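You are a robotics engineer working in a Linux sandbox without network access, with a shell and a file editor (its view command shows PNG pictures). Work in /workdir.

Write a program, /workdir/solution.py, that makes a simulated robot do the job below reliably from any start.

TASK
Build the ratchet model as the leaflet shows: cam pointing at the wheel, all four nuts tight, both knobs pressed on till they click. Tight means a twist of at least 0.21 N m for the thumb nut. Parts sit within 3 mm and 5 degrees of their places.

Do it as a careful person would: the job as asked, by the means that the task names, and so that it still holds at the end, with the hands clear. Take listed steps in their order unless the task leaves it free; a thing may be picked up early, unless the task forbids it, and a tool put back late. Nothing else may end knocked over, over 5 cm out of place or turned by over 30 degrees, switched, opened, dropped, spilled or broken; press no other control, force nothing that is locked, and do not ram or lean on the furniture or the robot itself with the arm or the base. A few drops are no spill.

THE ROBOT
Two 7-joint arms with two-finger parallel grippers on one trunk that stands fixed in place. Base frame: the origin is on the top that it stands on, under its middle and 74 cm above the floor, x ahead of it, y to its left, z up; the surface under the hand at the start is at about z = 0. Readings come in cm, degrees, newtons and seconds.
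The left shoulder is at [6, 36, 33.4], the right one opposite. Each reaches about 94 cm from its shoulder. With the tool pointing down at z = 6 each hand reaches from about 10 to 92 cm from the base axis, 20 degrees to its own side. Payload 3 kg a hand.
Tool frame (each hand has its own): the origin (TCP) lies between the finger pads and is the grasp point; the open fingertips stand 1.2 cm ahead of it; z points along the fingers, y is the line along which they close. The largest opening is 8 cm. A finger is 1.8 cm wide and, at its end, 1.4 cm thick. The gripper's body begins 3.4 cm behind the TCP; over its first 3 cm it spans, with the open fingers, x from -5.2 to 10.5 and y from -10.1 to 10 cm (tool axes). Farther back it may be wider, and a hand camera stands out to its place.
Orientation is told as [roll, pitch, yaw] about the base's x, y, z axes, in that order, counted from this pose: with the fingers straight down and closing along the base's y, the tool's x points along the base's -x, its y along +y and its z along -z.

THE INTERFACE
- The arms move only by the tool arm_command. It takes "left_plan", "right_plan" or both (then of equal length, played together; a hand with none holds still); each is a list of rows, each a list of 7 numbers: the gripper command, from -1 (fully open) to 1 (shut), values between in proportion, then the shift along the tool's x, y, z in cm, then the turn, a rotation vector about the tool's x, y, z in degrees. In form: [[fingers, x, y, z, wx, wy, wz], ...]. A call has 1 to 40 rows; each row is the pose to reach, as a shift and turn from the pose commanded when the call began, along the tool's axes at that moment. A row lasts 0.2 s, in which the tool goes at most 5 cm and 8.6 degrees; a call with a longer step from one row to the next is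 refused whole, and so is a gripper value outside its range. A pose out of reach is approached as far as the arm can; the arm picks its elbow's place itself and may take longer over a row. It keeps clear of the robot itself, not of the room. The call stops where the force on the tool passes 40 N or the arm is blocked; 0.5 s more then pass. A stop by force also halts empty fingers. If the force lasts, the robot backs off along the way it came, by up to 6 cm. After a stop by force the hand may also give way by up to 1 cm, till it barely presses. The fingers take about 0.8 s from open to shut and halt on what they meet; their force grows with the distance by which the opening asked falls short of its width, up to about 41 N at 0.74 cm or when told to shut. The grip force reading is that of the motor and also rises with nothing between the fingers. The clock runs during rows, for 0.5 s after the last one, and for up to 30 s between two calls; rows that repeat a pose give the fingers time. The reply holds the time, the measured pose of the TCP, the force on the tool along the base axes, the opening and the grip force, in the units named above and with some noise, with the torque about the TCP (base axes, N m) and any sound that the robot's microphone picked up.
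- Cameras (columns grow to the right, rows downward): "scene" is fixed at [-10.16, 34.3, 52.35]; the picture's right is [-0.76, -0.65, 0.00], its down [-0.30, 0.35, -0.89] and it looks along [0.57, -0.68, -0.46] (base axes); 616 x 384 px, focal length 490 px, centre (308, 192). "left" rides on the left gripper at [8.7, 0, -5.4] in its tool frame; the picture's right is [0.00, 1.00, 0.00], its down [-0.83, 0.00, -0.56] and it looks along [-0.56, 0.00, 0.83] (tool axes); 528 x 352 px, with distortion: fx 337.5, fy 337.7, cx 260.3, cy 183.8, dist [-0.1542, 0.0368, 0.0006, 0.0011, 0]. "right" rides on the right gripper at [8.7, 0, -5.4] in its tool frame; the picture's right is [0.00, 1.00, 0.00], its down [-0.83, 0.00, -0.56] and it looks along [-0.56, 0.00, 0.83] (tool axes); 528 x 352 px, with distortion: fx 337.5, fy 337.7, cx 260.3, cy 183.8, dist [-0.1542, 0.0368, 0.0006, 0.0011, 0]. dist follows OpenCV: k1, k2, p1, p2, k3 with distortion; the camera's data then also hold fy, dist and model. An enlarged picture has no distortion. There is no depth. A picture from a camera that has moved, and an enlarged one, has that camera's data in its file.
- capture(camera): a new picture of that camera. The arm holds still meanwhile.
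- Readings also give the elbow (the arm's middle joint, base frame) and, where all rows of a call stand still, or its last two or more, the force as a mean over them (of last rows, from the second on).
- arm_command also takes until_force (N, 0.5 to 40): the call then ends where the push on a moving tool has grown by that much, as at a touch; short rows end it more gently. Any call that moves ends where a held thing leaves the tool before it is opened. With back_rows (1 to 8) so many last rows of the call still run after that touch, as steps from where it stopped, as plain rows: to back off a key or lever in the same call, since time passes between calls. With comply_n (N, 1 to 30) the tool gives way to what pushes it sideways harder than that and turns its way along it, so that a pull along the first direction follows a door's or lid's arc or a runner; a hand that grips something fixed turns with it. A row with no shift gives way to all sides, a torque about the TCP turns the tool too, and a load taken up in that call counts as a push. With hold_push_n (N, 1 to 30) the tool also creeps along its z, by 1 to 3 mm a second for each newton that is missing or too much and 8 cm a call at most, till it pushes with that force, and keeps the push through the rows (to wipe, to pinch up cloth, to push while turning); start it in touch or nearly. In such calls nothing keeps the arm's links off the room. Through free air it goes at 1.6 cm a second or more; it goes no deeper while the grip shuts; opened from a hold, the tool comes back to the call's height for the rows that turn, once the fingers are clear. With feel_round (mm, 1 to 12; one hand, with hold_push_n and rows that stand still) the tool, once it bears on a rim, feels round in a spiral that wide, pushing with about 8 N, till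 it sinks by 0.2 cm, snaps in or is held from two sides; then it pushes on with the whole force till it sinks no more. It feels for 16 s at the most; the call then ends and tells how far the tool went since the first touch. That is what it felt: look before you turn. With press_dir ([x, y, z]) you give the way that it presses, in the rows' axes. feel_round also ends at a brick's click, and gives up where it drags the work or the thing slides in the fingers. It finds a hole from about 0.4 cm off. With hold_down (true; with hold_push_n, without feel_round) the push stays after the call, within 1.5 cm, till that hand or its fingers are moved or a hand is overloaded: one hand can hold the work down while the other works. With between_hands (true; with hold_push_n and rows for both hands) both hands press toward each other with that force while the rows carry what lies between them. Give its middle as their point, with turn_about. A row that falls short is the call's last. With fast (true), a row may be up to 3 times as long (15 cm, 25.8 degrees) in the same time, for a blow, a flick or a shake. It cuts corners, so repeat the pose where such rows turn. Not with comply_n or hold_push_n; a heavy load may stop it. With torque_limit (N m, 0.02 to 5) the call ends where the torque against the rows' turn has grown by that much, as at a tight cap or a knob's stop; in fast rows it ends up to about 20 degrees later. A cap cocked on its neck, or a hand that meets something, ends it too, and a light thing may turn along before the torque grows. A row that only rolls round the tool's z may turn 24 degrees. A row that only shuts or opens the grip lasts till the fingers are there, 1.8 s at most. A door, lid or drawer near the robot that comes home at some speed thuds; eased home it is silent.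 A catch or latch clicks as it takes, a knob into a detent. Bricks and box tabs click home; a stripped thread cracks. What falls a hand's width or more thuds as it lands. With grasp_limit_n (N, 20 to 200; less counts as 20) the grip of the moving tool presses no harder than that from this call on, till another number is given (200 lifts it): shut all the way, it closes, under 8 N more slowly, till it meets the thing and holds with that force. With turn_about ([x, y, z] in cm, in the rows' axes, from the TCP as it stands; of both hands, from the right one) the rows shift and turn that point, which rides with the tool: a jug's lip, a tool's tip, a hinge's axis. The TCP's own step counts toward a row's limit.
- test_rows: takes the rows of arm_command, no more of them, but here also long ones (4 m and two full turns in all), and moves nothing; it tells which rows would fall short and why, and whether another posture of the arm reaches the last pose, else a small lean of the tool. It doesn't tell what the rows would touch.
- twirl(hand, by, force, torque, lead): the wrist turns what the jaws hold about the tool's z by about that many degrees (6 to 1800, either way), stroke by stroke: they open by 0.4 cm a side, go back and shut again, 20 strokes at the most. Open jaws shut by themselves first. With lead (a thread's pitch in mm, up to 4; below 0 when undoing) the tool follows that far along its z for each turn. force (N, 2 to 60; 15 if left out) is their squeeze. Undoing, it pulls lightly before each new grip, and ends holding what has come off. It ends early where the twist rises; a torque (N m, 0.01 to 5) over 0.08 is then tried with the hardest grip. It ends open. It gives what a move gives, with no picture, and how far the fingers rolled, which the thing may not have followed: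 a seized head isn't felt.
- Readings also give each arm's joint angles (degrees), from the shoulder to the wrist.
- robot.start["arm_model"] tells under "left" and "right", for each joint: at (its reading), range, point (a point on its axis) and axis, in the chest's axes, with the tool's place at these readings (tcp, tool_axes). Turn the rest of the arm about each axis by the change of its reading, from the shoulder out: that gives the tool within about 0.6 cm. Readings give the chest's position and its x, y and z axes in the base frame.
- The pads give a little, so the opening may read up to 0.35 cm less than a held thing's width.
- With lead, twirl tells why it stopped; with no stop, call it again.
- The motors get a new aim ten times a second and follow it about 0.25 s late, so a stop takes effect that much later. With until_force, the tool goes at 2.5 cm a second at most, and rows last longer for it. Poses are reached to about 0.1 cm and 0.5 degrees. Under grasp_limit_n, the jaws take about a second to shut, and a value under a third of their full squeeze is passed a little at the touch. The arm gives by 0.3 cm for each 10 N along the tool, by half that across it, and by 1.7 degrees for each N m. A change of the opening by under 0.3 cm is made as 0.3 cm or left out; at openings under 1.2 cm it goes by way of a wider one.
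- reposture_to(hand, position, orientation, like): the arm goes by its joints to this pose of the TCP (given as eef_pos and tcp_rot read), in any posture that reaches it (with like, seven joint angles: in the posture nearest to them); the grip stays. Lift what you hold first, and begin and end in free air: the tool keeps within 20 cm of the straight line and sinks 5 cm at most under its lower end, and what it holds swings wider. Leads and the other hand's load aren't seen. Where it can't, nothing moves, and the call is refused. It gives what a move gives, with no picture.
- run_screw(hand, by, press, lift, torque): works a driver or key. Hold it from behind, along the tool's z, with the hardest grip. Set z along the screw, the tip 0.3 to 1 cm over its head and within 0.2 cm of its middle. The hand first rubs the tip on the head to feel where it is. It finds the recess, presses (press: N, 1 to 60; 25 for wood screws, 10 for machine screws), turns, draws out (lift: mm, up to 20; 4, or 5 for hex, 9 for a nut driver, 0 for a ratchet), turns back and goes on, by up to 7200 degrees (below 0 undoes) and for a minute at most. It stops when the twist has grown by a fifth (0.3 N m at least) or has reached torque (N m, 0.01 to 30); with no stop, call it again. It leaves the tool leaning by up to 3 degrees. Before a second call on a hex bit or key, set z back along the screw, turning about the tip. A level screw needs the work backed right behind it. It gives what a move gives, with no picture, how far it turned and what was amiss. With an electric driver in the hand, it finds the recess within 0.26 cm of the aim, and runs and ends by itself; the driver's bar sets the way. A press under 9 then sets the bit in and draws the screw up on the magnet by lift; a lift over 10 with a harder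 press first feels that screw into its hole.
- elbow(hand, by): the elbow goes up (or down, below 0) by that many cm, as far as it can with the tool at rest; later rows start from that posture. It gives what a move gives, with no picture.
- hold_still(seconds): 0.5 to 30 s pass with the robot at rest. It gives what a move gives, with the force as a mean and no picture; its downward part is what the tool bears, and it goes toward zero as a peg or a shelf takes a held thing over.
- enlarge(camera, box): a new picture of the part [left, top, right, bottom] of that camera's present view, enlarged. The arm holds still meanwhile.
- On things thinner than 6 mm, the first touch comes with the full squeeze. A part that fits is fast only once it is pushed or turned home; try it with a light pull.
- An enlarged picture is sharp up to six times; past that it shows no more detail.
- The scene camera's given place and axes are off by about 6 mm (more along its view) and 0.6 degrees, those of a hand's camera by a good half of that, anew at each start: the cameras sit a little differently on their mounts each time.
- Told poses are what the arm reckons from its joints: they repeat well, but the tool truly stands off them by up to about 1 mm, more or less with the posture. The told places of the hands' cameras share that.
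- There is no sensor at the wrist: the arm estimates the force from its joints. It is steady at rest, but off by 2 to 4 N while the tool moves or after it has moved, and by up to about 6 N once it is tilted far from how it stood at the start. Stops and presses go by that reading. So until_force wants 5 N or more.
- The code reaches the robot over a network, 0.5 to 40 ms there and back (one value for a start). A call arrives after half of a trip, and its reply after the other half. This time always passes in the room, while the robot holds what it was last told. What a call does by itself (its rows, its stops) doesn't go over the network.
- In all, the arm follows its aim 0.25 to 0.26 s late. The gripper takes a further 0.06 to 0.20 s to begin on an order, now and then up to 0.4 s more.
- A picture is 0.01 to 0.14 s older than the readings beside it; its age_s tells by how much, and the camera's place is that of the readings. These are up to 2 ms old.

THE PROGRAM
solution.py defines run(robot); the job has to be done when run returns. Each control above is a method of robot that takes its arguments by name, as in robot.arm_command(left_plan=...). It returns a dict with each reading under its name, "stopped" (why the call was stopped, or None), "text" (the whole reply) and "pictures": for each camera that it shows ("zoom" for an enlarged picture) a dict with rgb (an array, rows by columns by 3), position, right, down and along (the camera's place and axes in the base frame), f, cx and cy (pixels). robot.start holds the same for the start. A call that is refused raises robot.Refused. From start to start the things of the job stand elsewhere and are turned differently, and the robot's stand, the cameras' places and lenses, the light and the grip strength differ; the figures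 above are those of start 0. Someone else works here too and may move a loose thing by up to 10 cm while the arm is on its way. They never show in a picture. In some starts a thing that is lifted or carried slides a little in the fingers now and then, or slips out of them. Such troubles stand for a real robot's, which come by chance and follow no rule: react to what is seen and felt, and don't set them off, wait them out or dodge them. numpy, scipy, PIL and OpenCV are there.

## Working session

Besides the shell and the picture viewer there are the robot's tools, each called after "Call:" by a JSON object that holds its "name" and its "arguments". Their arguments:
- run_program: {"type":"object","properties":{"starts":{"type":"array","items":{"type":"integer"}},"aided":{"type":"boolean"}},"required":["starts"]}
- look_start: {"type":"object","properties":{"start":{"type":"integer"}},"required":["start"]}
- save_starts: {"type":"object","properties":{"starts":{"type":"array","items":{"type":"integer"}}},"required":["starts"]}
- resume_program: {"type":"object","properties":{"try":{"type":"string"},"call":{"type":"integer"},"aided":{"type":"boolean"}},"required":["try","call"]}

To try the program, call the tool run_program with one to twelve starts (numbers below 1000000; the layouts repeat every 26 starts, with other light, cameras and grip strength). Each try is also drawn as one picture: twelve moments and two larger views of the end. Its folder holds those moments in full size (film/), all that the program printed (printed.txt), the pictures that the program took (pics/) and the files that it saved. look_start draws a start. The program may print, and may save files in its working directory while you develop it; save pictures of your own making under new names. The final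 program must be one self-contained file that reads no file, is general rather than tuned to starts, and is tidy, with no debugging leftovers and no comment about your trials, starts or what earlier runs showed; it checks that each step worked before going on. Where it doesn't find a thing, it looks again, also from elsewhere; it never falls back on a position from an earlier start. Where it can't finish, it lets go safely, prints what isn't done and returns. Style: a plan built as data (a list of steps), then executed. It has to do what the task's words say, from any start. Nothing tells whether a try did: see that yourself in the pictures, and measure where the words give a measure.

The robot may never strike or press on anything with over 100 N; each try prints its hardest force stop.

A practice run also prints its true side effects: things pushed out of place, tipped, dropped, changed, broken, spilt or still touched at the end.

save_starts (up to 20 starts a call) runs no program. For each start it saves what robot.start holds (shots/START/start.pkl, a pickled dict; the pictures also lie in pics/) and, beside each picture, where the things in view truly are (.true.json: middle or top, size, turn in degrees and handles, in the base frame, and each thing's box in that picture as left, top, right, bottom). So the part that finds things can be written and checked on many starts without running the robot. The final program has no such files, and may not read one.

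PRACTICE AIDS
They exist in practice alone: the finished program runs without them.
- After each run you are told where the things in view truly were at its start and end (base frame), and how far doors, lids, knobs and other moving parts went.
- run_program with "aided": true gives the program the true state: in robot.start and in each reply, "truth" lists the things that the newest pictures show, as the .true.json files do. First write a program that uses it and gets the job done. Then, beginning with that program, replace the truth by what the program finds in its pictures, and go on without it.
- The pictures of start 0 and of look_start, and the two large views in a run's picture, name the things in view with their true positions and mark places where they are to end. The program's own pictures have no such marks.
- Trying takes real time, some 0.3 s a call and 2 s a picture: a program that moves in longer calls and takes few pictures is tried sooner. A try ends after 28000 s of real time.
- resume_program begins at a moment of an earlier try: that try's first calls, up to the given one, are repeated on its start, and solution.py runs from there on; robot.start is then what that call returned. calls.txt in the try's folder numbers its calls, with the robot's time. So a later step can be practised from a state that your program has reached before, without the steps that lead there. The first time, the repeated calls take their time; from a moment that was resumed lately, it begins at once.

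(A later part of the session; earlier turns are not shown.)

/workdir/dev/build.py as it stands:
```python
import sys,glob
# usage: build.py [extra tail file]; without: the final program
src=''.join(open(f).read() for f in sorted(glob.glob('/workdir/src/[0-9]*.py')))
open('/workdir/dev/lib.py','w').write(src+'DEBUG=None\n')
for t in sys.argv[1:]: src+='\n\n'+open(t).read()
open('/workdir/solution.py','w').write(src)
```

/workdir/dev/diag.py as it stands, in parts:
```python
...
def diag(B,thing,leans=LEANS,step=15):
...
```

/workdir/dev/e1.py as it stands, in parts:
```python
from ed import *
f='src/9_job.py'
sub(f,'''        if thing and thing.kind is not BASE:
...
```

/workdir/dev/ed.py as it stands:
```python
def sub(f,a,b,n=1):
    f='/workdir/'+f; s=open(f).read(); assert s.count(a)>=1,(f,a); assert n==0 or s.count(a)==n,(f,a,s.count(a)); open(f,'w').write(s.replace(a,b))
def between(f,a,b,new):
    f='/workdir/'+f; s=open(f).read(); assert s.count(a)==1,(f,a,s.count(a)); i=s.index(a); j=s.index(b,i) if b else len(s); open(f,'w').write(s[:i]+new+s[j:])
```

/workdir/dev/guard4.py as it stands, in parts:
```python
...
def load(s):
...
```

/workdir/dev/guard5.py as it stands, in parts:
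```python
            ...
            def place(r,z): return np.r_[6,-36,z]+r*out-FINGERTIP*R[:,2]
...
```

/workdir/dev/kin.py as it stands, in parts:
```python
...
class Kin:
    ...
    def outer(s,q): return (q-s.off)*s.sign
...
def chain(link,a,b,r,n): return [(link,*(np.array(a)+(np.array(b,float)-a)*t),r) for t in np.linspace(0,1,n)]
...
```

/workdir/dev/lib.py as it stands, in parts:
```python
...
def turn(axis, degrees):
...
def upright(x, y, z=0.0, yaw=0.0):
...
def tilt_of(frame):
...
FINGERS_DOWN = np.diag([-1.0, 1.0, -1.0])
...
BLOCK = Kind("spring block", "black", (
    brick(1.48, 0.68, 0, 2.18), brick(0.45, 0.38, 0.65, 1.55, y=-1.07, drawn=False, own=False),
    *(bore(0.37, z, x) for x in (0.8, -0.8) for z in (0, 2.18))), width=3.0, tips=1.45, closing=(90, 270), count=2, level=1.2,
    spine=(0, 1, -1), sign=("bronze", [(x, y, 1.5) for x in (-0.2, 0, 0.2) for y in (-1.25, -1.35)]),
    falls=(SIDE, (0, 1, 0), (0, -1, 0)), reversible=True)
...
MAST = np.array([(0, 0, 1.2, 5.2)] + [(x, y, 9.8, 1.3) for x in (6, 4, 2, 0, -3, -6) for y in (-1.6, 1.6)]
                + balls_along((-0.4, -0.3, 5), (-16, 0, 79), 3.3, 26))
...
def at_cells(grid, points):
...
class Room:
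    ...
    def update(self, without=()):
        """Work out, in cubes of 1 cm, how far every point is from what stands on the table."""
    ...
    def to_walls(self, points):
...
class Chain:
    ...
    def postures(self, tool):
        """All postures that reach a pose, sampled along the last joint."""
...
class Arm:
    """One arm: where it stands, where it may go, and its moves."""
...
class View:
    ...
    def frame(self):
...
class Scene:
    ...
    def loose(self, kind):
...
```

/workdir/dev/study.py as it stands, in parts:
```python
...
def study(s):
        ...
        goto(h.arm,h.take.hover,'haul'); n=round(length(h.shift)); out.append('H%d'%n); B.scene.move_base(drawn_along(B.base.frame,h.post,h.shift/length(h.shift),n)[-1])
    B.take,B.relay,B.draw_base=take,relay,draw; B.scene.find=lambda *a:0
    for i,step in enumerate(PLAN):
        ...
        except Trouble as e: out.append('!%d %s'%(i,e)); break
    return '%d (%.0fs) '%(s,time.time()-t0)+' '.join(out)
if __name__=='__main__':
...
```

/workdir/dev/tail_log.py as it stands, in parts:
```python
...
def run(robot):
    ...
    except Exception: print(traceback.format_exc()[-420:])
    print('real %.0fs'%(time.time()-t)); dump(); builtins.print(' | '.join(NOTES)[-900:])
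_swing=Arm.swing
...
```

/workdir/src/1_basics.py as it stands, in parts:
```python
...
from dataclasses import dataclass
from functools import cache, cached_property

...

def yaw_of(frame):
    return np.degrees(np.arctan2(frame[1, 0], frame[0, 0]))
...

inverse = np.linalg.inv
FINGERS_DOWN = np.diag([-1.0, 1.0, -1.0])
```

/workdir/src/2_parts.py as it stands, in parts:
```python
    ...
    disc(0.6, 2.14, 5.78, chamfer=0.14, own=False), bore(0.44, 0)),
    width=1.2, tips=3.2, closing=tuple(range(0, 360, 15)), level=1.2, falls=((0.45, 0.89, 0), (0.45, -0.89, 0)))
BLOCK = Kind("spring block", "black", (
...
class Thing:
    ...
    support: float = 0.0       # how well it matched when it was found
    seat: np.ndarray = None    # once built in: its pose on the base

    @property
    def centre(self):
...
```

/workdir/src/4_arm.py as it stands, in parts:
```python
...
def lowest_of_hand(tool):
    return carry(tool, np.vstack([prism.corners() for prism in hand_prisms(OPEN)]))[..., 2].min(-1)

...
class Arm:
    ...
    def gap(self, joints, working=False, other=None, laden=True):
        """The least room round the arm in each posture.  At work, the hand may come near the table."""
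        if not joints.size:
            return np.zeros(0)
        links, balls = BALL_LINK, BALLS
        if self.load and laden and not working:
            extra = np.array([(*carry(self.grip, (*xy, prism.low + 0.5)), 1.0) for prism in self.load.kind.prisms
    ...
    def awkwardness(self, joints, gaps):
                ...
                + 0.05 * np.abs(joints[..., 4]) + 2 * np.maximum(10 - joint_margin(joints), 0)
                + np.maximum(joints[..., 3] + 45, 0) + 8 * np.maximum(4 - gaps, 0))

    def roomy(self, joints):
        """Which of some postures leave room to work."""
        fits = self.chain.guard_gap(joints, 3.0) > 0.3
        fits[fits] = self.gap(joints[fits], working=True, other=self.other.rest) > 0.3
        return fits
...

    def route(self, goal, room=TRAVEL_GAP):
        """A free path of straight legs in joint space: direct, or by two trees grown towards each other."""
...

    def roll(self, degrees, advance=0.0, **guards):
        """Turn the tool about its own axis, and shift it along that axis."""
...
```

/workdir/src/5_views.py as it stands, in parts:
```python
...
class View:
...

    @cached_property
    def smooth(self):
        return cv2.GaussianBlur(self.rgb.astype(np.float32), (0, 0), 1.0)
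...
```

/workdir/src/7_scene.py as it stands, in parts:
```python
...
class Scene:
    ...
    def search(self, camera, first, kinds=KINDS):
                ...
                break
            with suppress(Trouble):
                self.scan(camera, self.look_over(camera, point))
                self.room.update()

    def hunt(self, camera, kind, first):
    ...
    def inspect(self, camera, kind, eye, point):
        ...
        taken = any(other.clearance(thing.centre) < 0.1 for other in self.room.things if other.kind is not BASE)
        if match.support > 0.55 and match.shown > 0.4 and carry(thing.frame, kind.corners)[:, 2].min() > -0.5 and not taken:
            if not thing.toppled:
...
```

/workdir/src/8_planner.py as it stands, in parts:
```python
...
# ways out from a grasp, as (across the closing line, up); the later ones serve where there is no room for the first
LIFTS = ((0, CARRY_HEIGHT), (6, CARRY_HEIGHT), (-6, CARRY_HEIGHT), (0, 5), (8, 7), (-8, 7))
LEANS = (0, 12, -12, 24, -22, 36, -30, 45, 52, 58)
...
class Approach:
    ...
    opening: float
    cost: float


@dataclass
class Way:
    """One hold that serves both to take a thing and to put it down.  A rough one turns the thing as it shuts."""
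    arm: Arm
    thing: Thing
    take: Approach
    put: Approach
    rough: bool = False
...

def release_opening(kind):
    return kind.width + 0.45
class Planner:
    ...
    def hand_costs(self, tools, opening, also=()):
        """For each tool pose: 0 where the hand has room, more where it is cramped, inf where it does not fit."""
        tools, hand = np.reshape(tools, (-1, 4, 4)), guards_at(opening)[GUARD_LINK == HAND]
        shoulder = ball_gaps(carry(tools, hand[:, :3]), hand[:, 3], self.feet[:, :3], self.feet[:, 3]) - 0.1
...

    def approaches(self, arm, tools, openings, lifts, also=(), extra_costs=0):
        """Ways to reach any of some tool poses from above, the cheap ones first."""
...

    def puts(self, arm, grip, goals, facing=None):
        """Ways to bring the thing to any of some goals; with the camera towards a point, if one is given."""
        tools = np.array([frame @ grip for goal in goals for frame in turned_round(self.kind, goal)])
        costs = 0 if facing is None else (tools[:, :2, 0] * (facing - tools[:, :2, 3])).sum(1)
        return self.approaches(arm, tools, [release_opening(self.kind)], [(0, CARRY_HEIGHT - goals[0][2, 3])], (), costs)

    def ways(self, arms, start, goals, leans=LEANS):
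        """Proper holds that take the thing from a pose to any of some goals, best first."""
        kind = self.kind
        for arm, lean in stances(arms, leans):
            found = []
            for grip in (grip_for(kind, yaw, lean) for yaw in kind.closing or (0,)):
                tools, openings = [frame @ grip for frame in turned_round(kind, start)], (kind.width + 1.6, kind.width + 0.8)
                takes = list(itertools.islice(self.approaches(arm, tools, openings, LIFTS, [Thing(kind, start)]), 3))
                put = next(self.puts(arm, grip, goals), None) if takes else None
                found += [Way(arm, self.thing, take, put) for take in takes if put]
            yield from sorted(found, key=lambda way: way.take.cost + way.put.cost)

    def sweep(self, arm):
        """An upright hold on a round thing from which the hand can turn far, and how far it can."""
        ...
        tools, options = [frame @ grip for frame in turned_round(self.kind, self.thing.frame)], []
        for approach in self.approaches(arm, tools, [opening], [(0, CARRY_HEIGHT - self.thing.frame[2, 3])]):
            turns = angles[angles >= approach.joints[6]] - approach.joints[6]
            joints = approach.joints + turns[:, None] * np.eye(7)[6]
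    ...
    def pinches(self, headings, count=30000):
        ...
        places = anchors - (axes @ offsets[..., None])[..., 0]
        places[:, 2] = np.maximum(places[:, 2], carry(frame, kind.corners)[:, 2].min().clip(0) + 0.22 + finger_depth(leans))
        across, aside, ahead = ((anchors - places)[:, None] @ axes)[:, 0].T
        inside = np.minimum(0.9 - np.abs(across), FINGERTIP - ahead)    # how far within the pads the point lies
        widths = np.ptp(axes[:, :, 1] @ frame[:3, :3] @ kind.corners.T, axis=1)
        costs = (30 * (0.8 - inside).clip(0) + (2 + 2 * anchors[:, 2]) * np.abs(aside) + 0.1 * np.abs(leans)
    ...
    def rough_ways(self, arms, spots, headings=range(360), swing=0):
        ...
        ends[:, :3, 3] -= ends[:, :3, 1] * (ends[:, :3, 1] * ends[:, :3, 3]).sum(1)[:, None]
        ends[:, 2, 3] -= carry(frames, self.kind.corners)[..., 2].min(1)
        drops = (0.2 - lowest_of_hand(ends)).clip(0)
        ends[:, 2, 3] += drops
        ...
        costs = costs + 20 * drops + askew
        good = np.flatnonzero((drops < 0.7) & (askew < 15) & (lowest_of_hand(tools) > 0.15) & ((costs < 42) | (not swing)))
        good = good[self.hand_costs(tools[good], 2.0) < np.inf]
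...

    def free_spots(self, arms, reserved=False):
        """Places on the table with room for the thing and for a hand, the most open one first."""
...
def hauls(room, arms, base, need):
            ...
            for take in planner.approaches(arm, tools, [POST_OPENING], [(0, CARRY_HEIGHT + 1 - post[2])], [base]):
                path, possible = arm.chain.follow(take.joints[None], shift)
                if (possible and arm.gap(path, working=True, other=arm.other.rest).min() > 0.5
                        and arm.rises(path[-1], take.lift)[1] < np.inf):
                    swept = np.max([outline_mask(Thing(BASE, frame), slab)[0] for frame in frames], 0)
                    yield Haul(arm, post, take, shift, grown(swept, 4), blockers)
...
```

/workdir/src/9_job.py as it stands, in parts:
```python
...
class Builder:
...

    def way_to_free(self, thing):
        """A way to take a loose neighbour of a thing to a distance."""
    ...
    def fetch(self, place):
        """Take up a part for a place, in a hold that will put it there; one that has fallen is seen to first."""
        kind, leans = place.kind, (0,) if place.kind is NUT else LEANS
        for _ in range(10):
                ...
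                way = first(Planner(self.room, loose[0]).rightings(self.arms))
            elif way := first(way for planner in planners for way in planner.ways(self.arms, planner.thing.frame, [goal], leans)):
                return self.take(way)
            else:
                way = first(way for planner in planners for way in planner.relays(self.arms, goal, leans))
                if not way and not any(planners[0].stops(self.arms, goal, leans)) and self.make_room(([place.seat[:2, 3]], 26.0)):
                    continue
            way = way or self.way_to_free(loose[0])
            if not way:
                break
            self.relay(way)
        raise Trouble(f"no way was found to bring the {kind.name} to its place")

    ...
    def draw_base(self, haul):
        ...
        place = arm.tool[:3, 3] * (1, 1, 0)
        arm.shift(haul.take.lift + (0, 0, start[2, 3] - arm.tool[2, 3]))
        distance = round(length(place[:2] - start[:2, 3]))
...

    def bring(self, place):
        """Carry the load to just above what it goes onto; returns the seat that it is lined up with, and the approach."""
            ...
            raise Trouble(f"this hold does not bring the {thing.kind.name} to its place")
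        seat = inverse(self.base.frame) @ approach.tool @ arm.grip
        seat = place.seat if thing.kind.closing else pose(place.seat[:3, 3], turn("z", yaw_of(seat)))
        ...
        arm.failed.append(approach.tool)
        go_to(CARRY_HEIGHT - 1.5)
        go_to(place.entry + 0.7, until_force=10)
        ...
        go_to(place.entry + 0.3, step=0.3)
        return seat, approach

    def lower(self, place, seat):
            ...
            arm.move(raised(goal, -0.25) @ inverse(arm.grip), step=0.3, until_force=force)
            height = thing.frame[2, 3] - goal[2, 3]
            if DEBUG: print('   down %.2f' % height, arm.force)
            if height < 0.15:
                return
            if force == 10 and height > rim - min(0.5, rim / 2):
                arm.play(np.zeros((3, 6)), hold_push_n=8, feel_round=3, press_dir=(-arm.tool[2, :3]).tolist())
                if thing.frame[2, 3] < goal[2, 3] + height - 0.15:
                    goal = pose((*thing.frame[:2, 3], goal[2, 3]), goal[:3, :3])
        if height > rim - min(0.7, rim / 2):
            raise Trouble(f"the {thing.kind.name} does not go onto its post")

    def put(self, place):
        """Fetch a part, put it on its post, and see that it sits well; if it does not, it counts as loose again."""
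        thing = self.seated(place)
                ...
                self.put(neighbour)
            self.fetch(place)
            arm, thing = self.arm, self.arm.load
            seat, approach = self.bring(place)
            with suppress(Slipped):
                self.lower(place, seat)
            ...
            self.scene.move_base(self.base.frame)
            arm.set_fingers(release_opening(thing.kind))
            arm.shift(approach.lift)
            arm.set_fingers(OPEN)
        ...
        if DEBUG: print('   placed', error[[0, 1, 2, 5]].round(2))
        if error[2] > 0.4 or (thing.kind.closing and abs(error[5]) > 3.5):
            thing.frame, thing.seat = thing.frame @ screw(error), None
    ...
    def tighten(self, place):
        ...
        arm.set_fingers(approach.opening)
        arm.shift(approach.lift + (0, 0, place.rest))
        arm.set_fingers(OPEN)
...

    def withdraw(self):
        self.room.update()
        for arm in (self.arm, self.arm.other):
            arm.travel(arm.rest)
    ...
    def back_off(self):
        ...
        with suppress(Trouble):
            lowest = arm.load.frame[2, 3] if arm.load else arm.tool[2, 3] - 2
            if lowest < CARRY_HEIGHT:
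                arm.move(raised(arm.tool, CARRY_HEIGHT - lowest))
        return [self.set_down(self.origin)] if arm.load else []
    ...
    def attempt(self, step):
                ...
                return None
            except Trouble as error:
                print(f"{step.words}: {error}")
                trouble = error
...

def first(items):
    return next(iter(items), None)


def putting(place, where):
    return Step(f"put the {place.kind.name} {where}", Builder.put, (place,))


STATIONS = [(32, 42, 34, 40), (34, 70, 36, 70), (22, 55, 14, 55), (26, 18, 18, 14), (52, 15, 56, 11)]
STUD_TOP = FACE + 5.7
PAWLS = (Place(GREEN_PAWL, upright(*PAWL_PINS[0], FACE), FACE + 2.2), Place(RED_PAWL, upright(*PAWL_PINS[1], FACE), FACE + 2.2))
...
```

```bash
cd /workdir/dev && cat > _a.py <<'EOF'
from ed import *
# memory
sub('src/1_basics.py','''def yaw_of(frame):''','''def lowest(frame, points):
    """The height of the lowest of some points that are given in a frame, or in each of a stack of frames."""
    return (frame[..., 2, :3] @ points.T).min(-1) + frame[..., 2, 3]


def yaw_of(frame):''')
sub('src/1_basics.py','''inverse = np.linalg.inv''','''def first(items):
    return next(iter(items), None)


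def in_pieces(function, items, size):
    """Apply a function that gives a number for each item to a long array, a piece at a time to save memory."""
    return np.concatenate([np.zeros(0)] + [function(items[start:start + size]) for start in range(0, len(items), size)])


inverse = np.linalg.inv''')
sub('src/9_job.py','''def first(items):
    return next(iter(items), None)


''','')
sub('src/4_arm.py','''    return carry(tool, np.vstack([prism.corners() for prism in hand_prisms(OPEN)]))[..., 2].min(-1)''','''    return lowest(tool, np.vstack([prism.corners() for prism in hand_prisms(OPEN)]))''')
sub('src/4_arm.py','206.0','211.0')
sub('src/4_arm.py','''        if not joints.size:
            return np.zeros(0)
        links, balls = BALL_LINK, BALLS
''','''        if joints.ndim > 2 or not 0 < len(joints) <= 300:
            gaps = in_pieces(lambda some: self.gap(some, working, other, laden), joints.reshape(-1, 7), 300)
            return gaps.reshape(joints.shape[:-1])
        links, balls = BALL_LINK, BALLS
''')
sub('src/4_arm.py','''        fits = self.chain.guard_gap(joints, 3.0) > 0.3
''','''        fits = in_pieces(lambda some: self.chain.guard_gap(some, 3.0), joints, 300) > 0.3
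''')
sub('src/4_arm.py','''                + np.maximum(joints[..., 3] + 45, 0) + 8 * np.maximum(4 - gaps, 0))''',
'''                + np.maximum(joints[..., 3] + 45, 0) + 8 * np.maximum(4 - gaps, 0)
                + 0.5 * np.maximum(np.abs(joints[..., 4]) - 130, 0) * (joints[..., 3] < -160))''')
sub('src/4_arm.py','''    def roll(self, degrees''','''    def rise_to(self, height):
        return self.shift((0, 0, height - self.tool[2, 3]))

    def roll(self, degrees''')
between('src/8_planner.py','''        tools, hand = np.reshape(tools, (-1, 4, 4))''','''    def approaches''','''        hand = guards_at(opening)[GUARD_LINK == HAND]

        def costs_of(tools):
            points = carry(tools, hand_points(opening))
            walls = self.room.to_walls(points).min(1)
            if length(tools[:, :2, 3]).min() < 25:
                walls = np.minimum(walls, 0.5 + ball_gaps(points, np.zeros(points.shape[1]), MAST[:22, :3], MAST[:22, 3]))
            near, wide = ((points[..., 2] - at_cells(heights, points)).min(1) for heights in (self.near, self.wide))
            gaps = np.where((walls < 0.6) | (near < 0.15), 0, to_shoulder(tools).clip(None, 1))
            for thing in (*self.others, *also):
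                close = (gaps > 0.15) & (length(tools[:, :2, 3] - thing.frame[:2, 3]) < thing.kind.extent + 16)
                gaps[close] = np.minimum(gaps[close], thing.clearance(points[close]).min(1))
            return np.where(gaps > 0.15, 10.0 * (walls < 1.6) + 10.0 * (wide < 0.15) + 20 * (1 - gaps), np.inf)

        def to_shoulder(tools):
            return ball_gaps(carry(tools, hand[:, :3]), hand[:, 3], self.feet[:, :3], self.feet[:, 3]) - 0.1

        tools = np.reshape(tools, (-1, 4, 4))
        costs, free = np.full(len(tools), np.inf), in_pieces(to_shoulder, tools, 2000) > 0.15
        costs[free] = in_pieces(costs_of, tools[free], 72)
        return costs

''')
sub('src/8_planner.py','carry(frame, kind.corners)[:, 2].min().clip(0)','lowest(frame, kind.corners).clip(0)')
sub('src/8_planner.py','''        ends[:, 2, 3] -= carry(frames, self.kind.corners)[..., 2].min(1)''','''        ends[:, 2, 3] -= in_pieces(lambda some: lowest(some, self.kind.corners), frames, 2000)''')
sub('src/8_planner.py','''        widths = np.ptp(axes[:, :, 1] @ frame[:3, :3] @ kind.corners.T, axis=1)''','''        widths = in_pieces(lambda lines: np.ptp(lines @ kind.corners.T, axis=1), axes[:, :, 1] @ frame[:3, :3], 2000)''')
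sub('src/8_planner.py','''        drops = (0.2 - lowest_of_hand(ends)).clip(0)''','''        drops = (0.2 - in_pieces(lowest_of_hand, ends, 2000)).clip(0)''')
sub('src/8_planner.py','''        good = np.flatnonzero((drops < 0.7) & (askew < 15) & (lowest_of_hand(tools) > 0.15) & ((costs < 42) | (not swing)))''','''        good = np.flatnonzero((drops < 0.7) & (askew < 15) & ((costs < 42) | (not swing)))
        good = good[in_pieces(lowest_of_hand, tools[good], 2000) > 0.15]''')
sub('src/7_scene.py','carry(thing.frame, kind.corners)[:, 2].min() > -0.5','lowest(thing.frame, kind.corners) > -0.5')
# lifts, finer turns
sub('src/8_planner.py','''LIFTS = ((0, CARRY_HEIGHT), (6, CARRY_HEIGHT), (-6, CARRY_HEIGHT), (0, 5), (8, 7), (-8, 7))''','''LIFTS = (*((across, CARRY_HEIGHT) for across in (0, 6, -6, 3, -3, 10)), (0, 5), (8, 7), (-8, 7))''')
between('src/8_planner.py','''    def puts(self''','''    def sweep''','''    def puts(self, arm, grip, goals, facing=None):
        """Ways to bring the thing to any of some goals; with the camera towards a point, if one is given."""
        tools = np.array([frame @ grip for goal in goals for frame in turned_round(self.kind, goal)])
        costs = 0 if facing is None else 10 + (tools[:, :2, 0] * (facing - tools[:, :2, 3])).sum(1)
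        return self.approaches(arm, tools, [release_opening(self.kind)], lifts_from(goals[0]), (), costs)

    def ways(self, arms, start, goals, leans=LEANS, facing=None):
        """Proper holds that take the thing from a pose to any of some goals, best first."""
        kind = self.kind
        for yaws, (arm, lean) in itertools.product([kind.closing] if kind.closing else [(0,), (5, 10)], stances(arms, leans)):
            found = []
            for rank, grip in enumerate(grip_for(kind, yaw, lean) for yaw in yaws):
                tools, openings = [frame @ grip for frame in turned_round(kind, start)], (kind.width + 1.6, kind.width + 0.8)
                takes = list(itertools.islice(self.approaches(arm, tools, openings, LIFTS, [Thing(kind, start)], 0.6 * rank), 3))
                put = first(self.puts(arm, grip, goals, None if kind.closing else facing)) if takes else None
                found += [Way(arm, self.thing, take, put) for take in takes if put]
            yield from sorted(found, key=lambda way: way.take.cost + way.put.cost)

''')
sub('src/8_planner.py','''def release_opening(kind):''','''def lifts_from(frame):
    """Straight ways up from a part's place: to the height of carrying, or for a high place to a little less."""
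    return [(0, CARRY_HEIGHT - less - frame[2, 3]) for less in ((0, 1, 1.8) if frame[2, 3] > 5 else (0,))]


def release_opening(kind):''')
sub('src/8_planner.py','''[(0, CARRY_HEIGHT - self.thing.frame[2, 3])]):
            turns''','''lifts_from(self.thing.frame)):
            turns''')
sub('src/8_planner.py','''    cost: float


@dataclass
class Way''','''    cost: float

    @property
    def height(self):
        """Of the tool in free air."""
        return self.tool[2, 3] + self.lift[2]


@dataclass
class Way''')
sub('src/2_parts.py','closing=tuple(range(0, 360, 15))','closing=tuple(sorted(range(-165, 181, 15), key=abs))')
sub('src/2_parts.py','''    seat: np.ndarray = None    # once built in: its pose on the base
''','''    seat: np.ndarray = None    # once built in: its pose on the base
    proud: float = 0.0         # how far over its seat it was felt to stop
''')
# job
sub('src/9_job.py','''        """Take up a part for a place, in a hold that will put it there; one that has fallen is seen to first."""
        kind, leans = place.kind, (0,) if place.kind is NUT else LEANS''','''        """Take up a part in a hold that will put it in a place, and return that way; a fallen part is seen to first."""
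        kind, leans = place.kind, (0,) if place.kind is NUT else LEANS''')
sub('src/9_job.py','''            elif way := first(way for planner in planners for way in planner.ways(self.arms, planner.thing.frame, [goal], leans)):
                return self.take(way)''','''            elif way := first(way for planner in planners for way in planner.ways(
                    self.arms, planner.thing.frame, [goal], leans, self.base.centre[:2])):
                self.take(way)
                return way''')
between('src/9_job.py','''    def bring(self, place):''','''        seat = inverse(self.base.frame)''','''    def bring(self, place, approach):
        """Carry the load to just above what it goes onto; returns the seat that it is lined up with."""
        arm, thing = self.arm, self.arm.load
''')
sub('src/9_job.py','''        go_to(CARRY_HEIGHT - 1.5)''','''        go_to(min(thing.frame[2, 3], CARRY_HEIGHT - 1.5))''')
sub('src/9_job.py','''        return seat, approach
''','''        return seat
''')
between('src/9_job.py','''            height = thing.frame[2, 3] - goal[2, 3]
            if DEBUG: print('   down''','''    def put(self''','''            height = thing.frame[2, 3] - goal[2, 3]
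            if DEBUG: print('   down %.2f' % height, arm.force)
            if height < 0.15:
                break
            if force == 10 and height > rim - min(0.5, rim / 2):
                arm.play(np.zeros((3, 6)), hold_push_n=8, feel_round=3, press_dir=(-arm.tool[2, :3]).tolist())
                if thing.frame[2, 3] < goal[2, 3] + height - 0.15:
                    goal = pose((*thing.frame[:2, 3], goal[2, 3]), goal[:3, :3])
        if height > rim - min(0.7, rim / 2):
            raise Trouble(f"the {thing.kind.name} does not go onto its post")
        thing.proud = height

''')
sub('src/9_job.py','''            self.fetch(place)
            arm, thing = self.arm, self.arm.load
            seat, approach = self.bring(place)
            with suppress(Slipped):''','''            way = self.fetch(place)
            arm, thing = way.arm, way.thing
            seat = self.bring(place, way.put)
            thing.proud = np.inf
            with suppress(Slipped):''')
sub('src/9_job.py','''            arm.set_fingers(release_opening(thing.kind))
            arm.shift(approach.lift)''','''            arm.set_fingers(release_opening(thing.kind))
            arm.rise_to(way.put.height)''')
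sub('src/9_job.py','''        if error[2] > 0.4 or (thing''','''        thing.proud = min(thing.proud, error[2])
        if thing.proud > 0.4 or (thing''')
sub('src/9_job.py','''        arm.shift(approach.lift + (0, 0, place.rest))''','''        arm.rise_to(approach.height)''')
sub('src/9_job.py','''        arm.shift(haul.take.lift + (0, 0, start[2, 3] - arm.tool[2, 3]))''','''        arm.rise_to(haul.take.height)''')
sub('src/9_job.py','''            lowest = arm.load.frame[2, 3] if arm.load else arm.tool[2, 3] - 2
            if lowest < CARRY_HEIGHT:
                arm.move(raised(arm.tool, CARRY_HEIGHT - lowest))''','''            height = arm.load.frame[2, 3] if arm.load else arm.tool[2, 3] - 2
            if height < CARRY_HEIGHT:
                arm.shift((0, 0, CARRY_HEIGHT - height))''')
sub('src/9_job.py','''            except Trouble as error:
                print(f"{step.words}: {error}")''','''            except (Trouble, ValueError, IndexError, cv2.error) as error:
                print(f"{step.words}: {error}")''')
sub('src/9_job.py','''    def withdraw(self):
        self.room.update()''','''    def withdraw(self):
        self.back_off()
        self.room.update()''')
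sub('src/9_job.py','''            with suppress(Trouble):
                builder.back_off()
                builder.withdraw()
''','''            builder.attempt(PLAN[-1])
''')
EOF
python3 _a.py && grep -n "stations" ../src/*.py && grep -n "fetch" study.py drops.py lo.py hunt.py tail_d.py
```

```text
../src/7_scene.py:44:        self.room, self.stations, self.sightings = room, [], []
../src/7_scene.py:80:        bare, warm, seen = (np.any(masks, 0) for masks in zip(*map(table_masks, self.stations)))
../src/9_job.py:66:        if not scene.stations:
../src/9_job.py:75:        self.room.walls[0], scene.stations = wall, [views]
../src/9_job.py:79:                scene.stations.append(scene.look_from(camera, (x, wall[1] + y, 48), (target_x, wall[1] + target_y, 0)))
../src/9_job.py:80:                scene.scan(camera, scene.stations[-1])
study.py:35:                p=step.arguments[0]; B.fetch(p); B.last.seat=raised(p.seat,p.rest); B.scene.move_base(B.base.frame)
```

```bash
cd /workdir/dev && cat > _a.py <<'EOF'
from ed import *
sub('src/1_basics.py','import cache, cached_property','import cache, cached_property, lru_cache')
sub('src/5_views.py','''    @cached_property
    def smooth''','''    @property
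    @lru_cache(6)
    def smooth''')
sub('src/5_views.py','''    @cached_property
    def tones''','''    @property
    @lru_cache(6)
    def tones''')
sub('src/5_views.py','''    @cached_property
    def unblocked''','''    @property
    @lru_cache(6)
    def unblocked''')
sub('dev/tail_log.py','''    print('real %.0fs'%(time.time()-t));''','''    import resource; print(' rss %d'%(resource.getrusage(0).ru_maxrss/1024),'cpu %.0f'%time.process_time()); print('real %.0fs'%(time.time()-t));''')
open('/workdir/dev/tail_log.py','a').write('''_call=Arm.call
def _c(self,control,**a):
    q=self.joints.round()
    try: r=_call(self,control,**a)
    except Refusal as e:
        if control=='reposture_to':
            g=np.array(a['like'])*self.chain.signs+self.chain.zeros; print('   REF',q,'->',g.round(),np.round(a['position'],1),'guard %.1f>%.1f'%tuple(self.chain.guard_gap(np.array([q,g]),self.width)),'w',self.width)
        else: print('   REF',e)
        raise
    if 'out of reach' in r['text']: print('   SHORT',q,'->',self.joints.round(),self.tool[:3,3],'rows',np.round(a[self.side+'_plan'][-1],1),'guard %.1f'%self.chain.guard_gap(self.joints[None],self.width)[0],[l for l in r['text'].split('\\n') if 'out of reach' in l][0][:200])
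    return r
Arm.call=_c
''')
sub('dev/study.py',"""    return '%d (%.0fs) '%(s,time.time()-t0)""","""    import resource
    return '%d (%.0fs %dM) '%(s,time.time()-t0,resource.getrusage(0).ru_maxrss/1024)""")
EOF
python3 _a.py && python3 build.py tail_log.py && export OMP_NUM_THREADS=1 OPENBLAS_NUM_THREADS=1 && timeout 570 python3 study.py 11 13 14 18 21 3 5 10
```

```text
11 (92s 133M) >spr spr:r45 bus:r52 whe:r0/ >gre~ gre:r6~_ cam:r0/ >spr~ spa:r12/ spa:r0_/ spa:r0_ thu:r0/ >thu thu:r-30
13 (54s 128M) spr:r-30/ spr:r0/ >pur >spa H10
14 (54s 135M) gre:r12_ >red~ red:r42~ red:r0_ cam:r0/ spr:r-30 !8 no way was found to bring the spring block to its place
18 (69s 140M) >yel >pur H5 bus:r52 whe:r0_ gre:r0/ red:r12/ cam:r0_ spr:l-30/ >spr spr:l0 H3 !sweep[82, 81]
21 (63s 145M) bus:r0/ spr:r-12_ spa:r0/ spa:r-22/ slow(take spac 7) slow(put spac 7) spa:r12_ >pur >thu H5
3 (108s 151M) >gre~ gre:r6~/ >red~ red:r54~ red:r0_ >spr~ spr:r54~/ H9 thu:r0/
5 (80s 146M) H4 bus:r-30/ red:r0/ spr:l0 >spr~ spa:r36 H7 thu:r0_/
10 (76s 158M) gre:r0/ red:r-12_ cam:r0/ >spr~ spr:r52~/ >spr >spa H11 >thu thu:r-12/
```

```bash
cd /workdir/dev && export OMP_NUM_THREADS=1 OPENBLAS_NUM_THREADS=1 && cat > _a.py <<'EOF'
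from study import *
from diag import diag
B=setup(14)
for t in B.room.things: print(t.kind.name, np.r_[t.frame[:2,3],yaw_of(t.frame)].round(1),end='; ')
print(B.room.walls)
D=dict(fixtures=B.room.fixtures,walls=B.room.walls,things=[(t.kind.name,t.frame) for t in B.room.things])
im=mapimg(14,D); cv2.imwrite('/workdir/v/a.png',cv2.resize(im[60:,200:],None,fx=2.2,fy=2.2))
th=min(B.scene.things(BLOCK),key=lambda t:t.frame[0,3]); B.arms=B.arms[:1]; diag(B,th)
EOF
python3 _a.py
```

```text
base [ 32.5 -12.  -90.2]; green pawl [  23.3  -37.2 -140.5]; red pawl [ 16.2 -24.1 133.6]; purple knob [45.7 -7.8 -0.8]; thumb nut [ 32.4 -26.7  -0.3]; thumb nut [ 34.2 -45.4  -1.1]; thumb nut [ 42.1 -26.9   4.9]; thumb nut [ 38.3 -34.4  -1.2]; spring block [ 41.1 -50.3 171.1]; spacer [ 60.2 -47.4 -11.2]; spacer [ 42.8 -43.8  -3.3]; spacer [ 50.  -38.2   0.9]; yellow knob [ 47.  -16.4  -0.4]; wheel [28.3 11.7 -5.7]; spacer [ 20.8 -10.    0.5]; cam [12.8 16.6 30. ]; cover [ 42.6  12.9 -90.3]; bush [15.4  9.9  0.7]; spring block [ 14.3 -47.6 143. ]; [(array([0., 1.]), np.float64(-52.7)), (array([-1.,  0.]), np.float64(-72.75))]
right 0 hand 0
right 12 hand 0
right -12 hand 0
right 24 hand 0
right -22 hand 0
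right 36 hand 0
right -30 hand 0
right 45 hand 0
right 52 hand 0
right 58 hand 0
```

View /workdir/v/a.png

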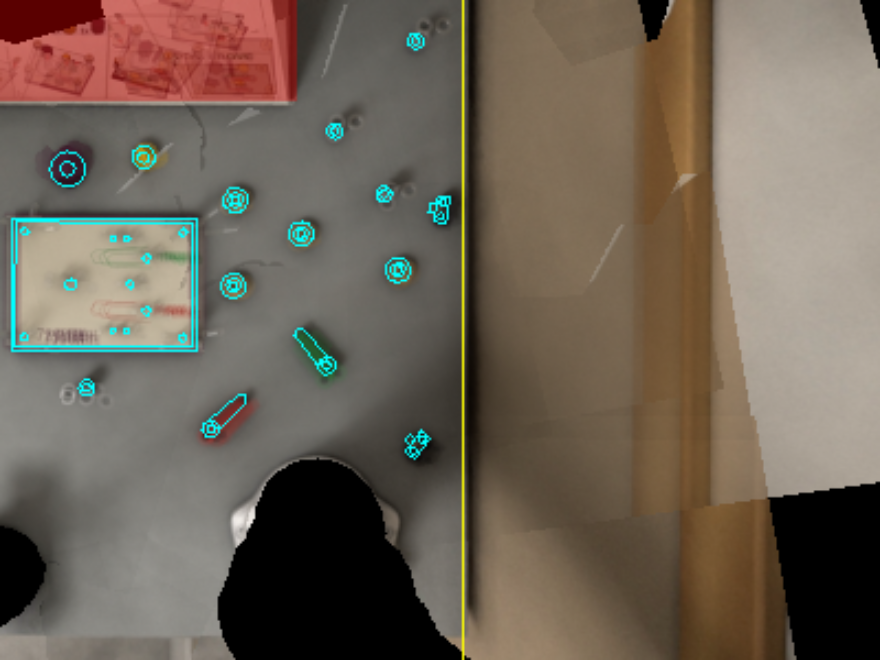

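```bash
cd /workdir/dev && export OMP_NUM_THREADS=1 OPENBLAS_NUM_THREADS=1 && cat > _a.py <<'EOF'
from ed import *
sub('src/8_planner.py','''    def free_spots(self''','''    def slides(self, arms):
        """Ways to set one open finger on the thing and draw it out of a corner: the arm, the approach and the shift."""
        centre, tips = self.thing.centre, carry(self.thing.frame, self.kind.corners)[:, 2].max()
        tools = [upright(*centre[:2], tips + finger_depth(lean) - FINGERTIP * np.cos(np.radians(lean)), yaw)
                 @ pose(axes=turn("y", lean) @ FINGERS_DOWN) @ pose((across, side * (OPEN / 2 + 0.5), -FINGERTIP))
                 for lean in (0, 10, -10) for yaw in range(0, 360, 5) for side in (1, -1) for across in (0, 0.6, -0.6)]
        shifts = np.array([reach * turn("z", heading)[:, 0] for reach in (8, 4) for heading in range(0, 360, 15)])
        shoulders = np.min([length((centre + shifts)[:, :2] - foot) for foot in [(0, 0), *SHOULDERS.values()]], 0)
        shifts = shifts[np.argsort(-shoulders.clip(None, 24) - self.room.to_walls(centre + shifts).clip(None, 12))[:12]]
        for arm in arms:
            for take, shift in itertools.product(itertools.islice(self.approaches(arm, tools, [OPEN], LIFTS), 10), shifts):
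                steps = np.outer((0.25, 0.5, 0.75, 1), shift)
                if self.clears(steps) and self.hand_costs(pose(steps) @ take.tool, OPEN).max() < np.inf and arm.can_draw(take, shift):
                    yield arm, take, shift

    def free_spots(self''')
sub('src/8_planner.py','''                path, possible = arm.chain.follow(take.joints[None], shift)
                if (possible and arm.gap(path, working=True, other=arm.other.rest).min() > 0.5
                        and arm.rises(path[-1], take.lift)[1] < np.inf):
''','''                if arm.can_draw(take, shift):
''')
sub('src/4_arm.py','''    def route(self''','''    def can_draw(self, approach, shift):
        """Whether the hand, once at work, can go straight along a shift and rise again."""
        path, possible = self.chain.follow(approach.joints[None], shift)
        return (possible[0] and self.gap(path, working=True, other=self.other.rest).min() > 0.3
                and self.rises(path[-1], approach.lift)[1][0] < np.inf)

    def route(self''')
EOF
python3 _a.py; python3 build.py tail_log.py; cat > _a.py <<'EOF'
from study import *
B=setup(14)
th=min(B.scene.things(BLOCK),key=lambda t:t.frame[0,3]); t=time.time()
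for arm,take,shift in itertools.islice(Planner(B.room,th).slides(B.arms),0,40,8):
    print(arm.side,take.tool[:3,3],yaw_of(take.tool),tilt_of(take.tool),take.lift,shift,take.cost,say(arm,take.joints),time.time()-t)
EOF
python3 _a.py
```

```text
(no output)
```

```bash
cd /workdir/dev && export OMP_NUM_THREADS=1 OPENBLAS_NUM_THREADS=1 && cat > _a.py <<'EOF'
from study import *
B=setup(14); arm=B.arms[0]
th=min(B.scene.things(BLOCK),key=lambda t:t.frame[0,3]); P=Planner(B.room,th); c=th.centre
rows=[]
for lean in (0,10,-10,-20):
  for roll in (0,10,-10,20,-20,30,-30):
    for yaw in range(0,360,5):
      for side in (1,-1):
        for across in (0,.8,-.8):
          tool=upright(*c[:2],2.3,yaw)@pose(axes=turn("x",roll)@turn("y",lean)@FINGERS_DOWN)@pose((across,side*4.5,-1.2))
          hand=guards_at(8)[GUARD_LINK==HAND]
          sh=ball_gaps(carry(tool,hand[:,:3]),hand[:,3],P.feet[:,:3],P.feet[:,3])
          pts=carry(tool,hand_points(8.)); w=B.room.to_walls(pts).min()
          rows.append((min(sh,w-.4,pts[:,2].min()),sh,w,lean,roll,yaw,side,across,tool))
rows.sort(key=lambda r:-r[0])
for r in rows[:14]:
    q=arm.chain.postures(r[-1]); g=arm.gap(q,working=True,other=arm.other.rest)
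    print(np.array(r[:-1]),len(q),say(arm,q[g.argmax()]) if len(q) else '')
EOF
python3 _a.py
```

```text
[  0.56   1.     1.4    0.   -10.   270.     1.     0.  ] 61 [ -32   20   13 -162  134  191  -18] [ 18.9 -47.6   2.7] wall -3.2 guard 1.0
[  0.56   1.03   1.76   0.   -10.   275.     1.     0.  ] 58 [ -28   19   14 -165  125  190   -9] [ 18.9 -47.2   2.7] wall -1.9 guard 1.0
[  0.56   1.33   0.96   0.   -10.   275.     1.    -0.8 ] 58 [ -30   20   12 -163  130  190  -18] [ 19.  -48.    2.7] wall -2.6 guard 1.3
[  0.55   1.54   1.05  10.   -10.   275.     1.     0.8 ] 68 [ -60   26   30 -157  145  198  -45] [ 18.9 -46.6   2.8] wall -9.7 guard 1.5
[  0.55   0.74   1.49  10.   -10.   280.     1.     0.8 ] 64 [ -55   25   26 -157  147  197  -51] [ 18.8 -46.2   2.8] wall -8.8 guard 0.7
[  0.54   0.54   1.36   0.   -10.   280.     1.    -0.8 ] 58 [ -28   17   18 -172  100  189   15] [ 19.  -47.6   2.7] wall -0.9 guard 0.5
[  0.36   0.87   0.76   0.   -10.   265.     1.     0.  ] 65 [ -37   21   16 -162  134  192  -15] [ 18.9 -48.    2.7] wall -4.3 guard 0.9
[  0.35   0.35   2.55   0.   -10.   275.     1.     0.8 ] 60 [ -30   17   21 -172  104  189   18] [ 18.9 -46.4   2.7] wall -0.9 guard 0.4 hand 4.6
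[  0.32   0.32   1.2   10.   -10.   285.     1.     0.  ] 63 [ -52   25   24 -157  146  197  -54] [ 18.8 -46.6   2.7] wall -8.5 guard 0.3
[  0.31   1.09   0.71  10.   -10.   280.     1.     0.  ] 64 [ 122  -26 -152 -156  143  198  -48] [ 18.9 -47.    2.7] wall -9.4 guard 1.1
[  0.31   0.31   0.93 -10.    10.   135.    -1.     0.  ] 68 [ -22   22    8 -161  149  192  108] [ 17.7 -44.5   2.7] wall -1.5 guard 0.3
[  0.3   0.3   2.2   0.  -10.  270.    1.    0.8] 63 [ -29   20   12 -163  136  190  -18] [ 18.9 -46.8   2.7] wall -2.5 guard 0.3 hand 4.5
[  0.3    0.3    2.09 -10.   -10.   275.     1.    -0.8 ] 74 [  19   24  -25 -164  146  183  -21] [ 19.  -47.8   2.8] wall 1.2 guard 0.3 hand 4.8
[  0.28   0.28   1.4    0.     0.   270.     1.     0.  ] 42 [  15   12  -28 -173  122  173    0] [ 18.8 -47.6   3.5] wall 0.4 guard 0.3 hand 4.6
```

```bash
cd /workdir/dev && export OMP_NUM_THREADS=1 OPENBLAS_NUM_THREADS=1 && cat > _a.py <<'EOF'
from study import *
B=setup(14)
th=min(B.scene.things(BLOCK),key=lambda t:t.frame[0,3]); P=Planner(B.room,th); c=th.centre
rg=np.random.default_rng(0); n=40000
V=rg.uniform((-35,-25,0,-.8,-.5),(35,25,360,.8,.5),(n,5)); side=rg.choice((1,-1),n)
T=pose((*c[:2],2.3),turn('yxz',V[:,:3])@FINGERS_DOWN)@pose(np.c_[V[:,3],side*(4.6+V[:,4]),np.full(n,-1.2)])
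ok=np.flatnonzero(lowest_of_hand(T)>.3); ok=ok[P.hand_costs(T[ok],8.)<np.inf]; print(len(ok))
for arm in B.arms:
  rows=[]
  for k in ok:
    q=arm.chain.postures(T[k])
    if len(q): g=arm.gap(q,working=True,other=arm.other.rest); rows.append((g.max(),k,q[g.argmax()],q[g>.3]))
  rows.sort(key=lambda r:-r[0]); print(arm.side,len(rows),sum(r[0]>.3 for r in rows))
  for g,k,q,Q in rows[:8]:
    print('%.1f'%g,V[k].round(1),side[k],say(arm,q),[int((arm.rises(Q,a*np.cross(T[k,:3,1],(0,0,1))+(0,0,u))[1]<np.inf).sum()) for a,u in LIFTS] if len(Q) else '')
EOF
python3 _a.py
```

```text
28
right 28 10
0.7 [ -1.1 -10.  275.5   0.4   0.3] 1 [ -19   17   13 -172  102  187   21] [ 19.3 -46.7   2.6] wall 0.9 guard 0.7 [0, 0, 0, 0, 0, 0, 0, 0, 0]
0.7 [ -2.9  -2.1 270.9  -0.6   0.2] 1 [  14   15  -26 -171  126  176   -3] [ 19.2 -48.1   3.3] wall 0.9 guard 0.7 [0, 0, 0, 0, 0, 0, 0, 0, 0]
0.7 [ -7.9 -10.9 277.9  -0.7   0.4] 1 [  16   23  -18 -166  131  183   -6] [ 19.5 -47.5   2.6] wall 3.7 guard 0.7 [0, 0, 0, 0, 0, 0, 5, 0, 0]
0.6 [  0.3  -8.3 275.2   0.5   0. ] 1 [ -19   15   11 -172  106  185   15] [ 19.  -46.7   2.8] wall 0.8 guard 0.6 hand 4.9 [0, 0, 0, 0, 0, 0, 0, 0, 0]
0.5 [ -3.1  -7.3 273.   -0.    0.2] 1 [  -5   18   -6 -166  130  184   -9] [ 19.2 -47.3   2.9] wall 1.1 guard 0.5 hand 4.9 [0, 0, 0, 0, 0, 0, 0, 0, 0]
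0.5 [ -0.5  -9.2 274.5   0.7   0.1] 1 [ -18   16   11 -172  103  185   21] [ 19.1 -46.6   2.7] wall 1.2 guard 0.5 hand 4.7 [0, 0, 0, 0, 0, 0, 0, 0, 0]
0.4 [ -2.7 -10.2 270.4   0.1  -0.2] 1 [ -15   17    8 -170  109  187   18] [ 18.8 -47.4   2.7] wall 1.1 guard 0.4 hand 4.7 [0, 0, 0, 0, 0, 0, 0, 0, 0]
0.4 [ -6.2 -10.1 264.7  -0.5  -0.2] 1 [  -7   20   -5 -165  129  187    0] [ 18.8 -48.4   2.8] wall 1.4 guard 0.4 hand 4.7 [0, 0, 0, 0, 0, 0, 0, 0, 0]
left 0 0
```

```bash
cd /workdir/dev && export OMP_NUM_THREADS=1 OPENBLAS_NUM_THREADS=1 && cat > _a.py <<'EOF'
from ed import *
between('src/8_planner.py','''    def slides(self''','''    def free_spots(self''','''    def slides(self, arms, count=1500):
        """Ways to reach into a corner, set one open finger on the thing and draw it out.

        Each is the arm, its approach outside the corner, and the shift from there to the thing."""
        random, centre, lift = self.room.random, self.thing.centre, np.array([0, 0, 7.0])
        shifts = np.array([7 * turn("z", heading)[:, 0] for heading in range(0, 360, 10)])
        to_robot = np.min([length((centre + shifts)[:, :2] - foot) for foot in [(0, 0), *SHOULDERS.values()]], 0)
        shifts = shifts[np.argsort(-to_robot.clip(None, 24) - self.room.to_walls(centre + shifts).clip(None, 12))[:8]]
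        shares = np.linspace(0.25, 1, 4)[:, None]
        shifts = [shift for shift in shifts if self.clears(shares * shift)]
        top = (*centre[:2], carry(self.thing.frame, self.kind.corners)[:, 2].max())
        for arm, _ in itertools.product(arms, range(60)):
            axes = turn("yxz", random.uniform((-15, -11, 0), (15, 11, 360), (count, 3))) @ FINGERS_DOWN
            tips = random.uniform((-0.6, 4.3, FINGERTIP), (0.6, 4.9, FINGERTIP), (count, 3))
            tips[::2, 1] *= -1
            tools = pose(top, axes) @ pose(-tips)
            tools = tools[(lowest_of_hand(tools) > 0.4) & (self.hand_costs(tools, OPEN) < np.inf)]
            for tool in tools[:10]:
                joints = arm.chain.postures(tool)
                joints = joints[arm.roomy(joints)]
                for shift in shifts if len(joints) else ():
                    path, possible = arm.chain.follow(joints, shift)
                    hovers, costs = arm.rises(path[-1], lift)
                    gaps = arm.gap(path, working=True, other=arm.other.rest).min(0) * possible * (costs < np.inf)
                    best, way_out = gaps.argmax(), np.vstack([shares * shift, shift + shares * lift])
                    if gaps[best] > 0.3 and self.hand_costs(pose(way_out) @ tool, OPEN).max() < np.inf:
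                        yield arm, Approach(pose(shift) @ tool, path[-1, best], hovers[best], lift, OPEN, -gaps[best]), -shift

''')
sub('src/8_planner.py','''                if arm.can_draw(take, shift):
''','''                path, possible = arm.chain.follow(take.joints[None], shift)
                if (possible and arm.gap(path, working=True, other=arm.other.rest).min() > 0.5
                        and arm.rises(path[-1], take.lift)[1] < np.inf):
''')
between('src/4_arm.py','''    def can_draw(self''','''    def route(self''','')
EOF
python3 _a.py; python3 build.py tail_log.py; cat > _a.py <<'EOF'
from study import *
B=setup(14)
th=min(B.scene.things(BLOCK),key=lambda t:t.frame[0,3]); t=time.time()
for arm,take,shift in itertools.islice(Planner(B.room,th).slides(B.arms[:1]),0,400,6):
    print(arm.side,take.tool[:3,3]+shift,'%.0f %.0f'%(yaw_of(take.tool),tilt_of(take.tool)),shift,'%.1f'%take.cost,take.joints.round(),round(time.time()-t))
print(time.time()-t)
EOF
python3 _a.py
```

```text
right [ 19.12 -46.84   2.61] 97 170 [-6.06 -3.5  -0.  ] -0.3 [ -10.   22.   11. -157.  135.  193.   -7.] 1
right [ 19.23 -47.15   2.87] 96 172 [-6.06 -3.5  -0.  ] -0.4 [  -4.   19.    8. -162.  124.  189.    8.] 10
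12.906822443008423
```

```bash
cd /workdir/dev && export OMP_NUM_THREADS=1 OPENBLAS_NUM_THREADS=1 && cat > _a.py <<'EOF'
from ed import *
sub('src/9_job.py','''    def way_to_free(self''','''    def slide_out(self, thing, arm, approach, shift):
        """Draw a thing out of a corner with one fingertip."""
        self.come_over(arm, approach)
        with suppress(Refusal):
            arm.move(raised(approach.tool, 0.6), until_force=10)
            arm.move(raised(pose(shift) @ approach.tool, 0.6), until_force=10)
            arm.shift((0, 0, -1.1), step=0.15, until_force=6)
        if DEBUG: print('   touch', (arm.tool - pose(shift) @ approach.tool)[:3, 3], arm.force, arm.joints)
        arm.move(raised(approach.tool, arm.tool[2, 3] - approach.tool[2, 3] - 0.2), step=0.4)
        if DEBUG: print('   drawn', (arm.tool - approach.tool)[:3, 3], arm.force, arm.joints)
        arm.rise_to(approach.height)
        self.scene.fallen.add(thing.kind)
        self.scene.find_again(arm.camera, thing)

    def way_to_free(self''')
sub('src/9_job.py','''            way = way or self.way_to_free(loose[0])
            if not way:
                break
            self.relay(way)
''','''            if way := way or self.way_to_free(loose[0]):
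                self.relay(way)
            elif slide := first(Planner(self.room, loose[0]).slides(self.arms)):
                self.slide_out(loose[0], *slide)
            else:
                break
''')
sub('dev/study.py',"""    B.take,B.relay""","""    def slide(th,arm,ap,shift): goto(arm,ap.hover,'slide'); out.append('SLIDE'); th.frame=pose(-shift)@th.frame
    B.slide_out=slide
    B.take,B.relay""")
EOF
python3 _a.py; python3 build.py tail_log.py; timeout 570 python3 study.py 14 0 4 6 7 8 12 15 17 19 20 22
```

```text
14 (120s 128M) gre:r12_ >red~ red:r42~ red:r0_ cam:r0/ spr:r-30 SLIDE >spr~ spr:r45~ spa:r0/ spa:r0/
0 (98s 134M) bus:r-22_ gre:r0/ cam:r0_ spr:r0/ >spr~ spa:r0/ H2 >thu
4 (38s 143M) bus:r0/ whe:r0_ gre:r0/ cam:r0_ H3
6 (74s 143M) H4 bus:r0/ gre:r0/ red:r-12/ >spr spr:r52 spr:l0 spa:r12_ >yel H3
7 (50s 149M) bus:r0_/ gre:r0/ spr:r0_ spa:r0/ thu:r0_
8 (55s 159M) bus:r0/ red:r0_ cam:r0/ spr:r0_/ spr:r36 spa:r-12/ >thu
12 (60s 152M) H4 bus:r0_ red:r36 H14
15 (115s 160M) >gre~ >red~ red:r-33~/ red:r0/ >spr~ spr:r-28~ spa:r0/ spa:r0_ spa:r-12_ H3 thu:r0/
17 (142s 158M) bus:r0_ >gre~ spr:r-30_ >spr~ >pur H3
19 (114s 160M) H3 gre:r0/ >red~ red:r-31~ red:r0_ cam:r0/ >spr~ spr:r0/ >pur >spa H5 spa:r0_/ thu:r0/
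20 (64s 158M) >thu >thu >thu >spr H14 whe:r-12_ cam:r0/ >spr~ spr:r-26~
22 (50s 158M) whe:r0/ gre:r36/ red:r0/ spr:r0_
```

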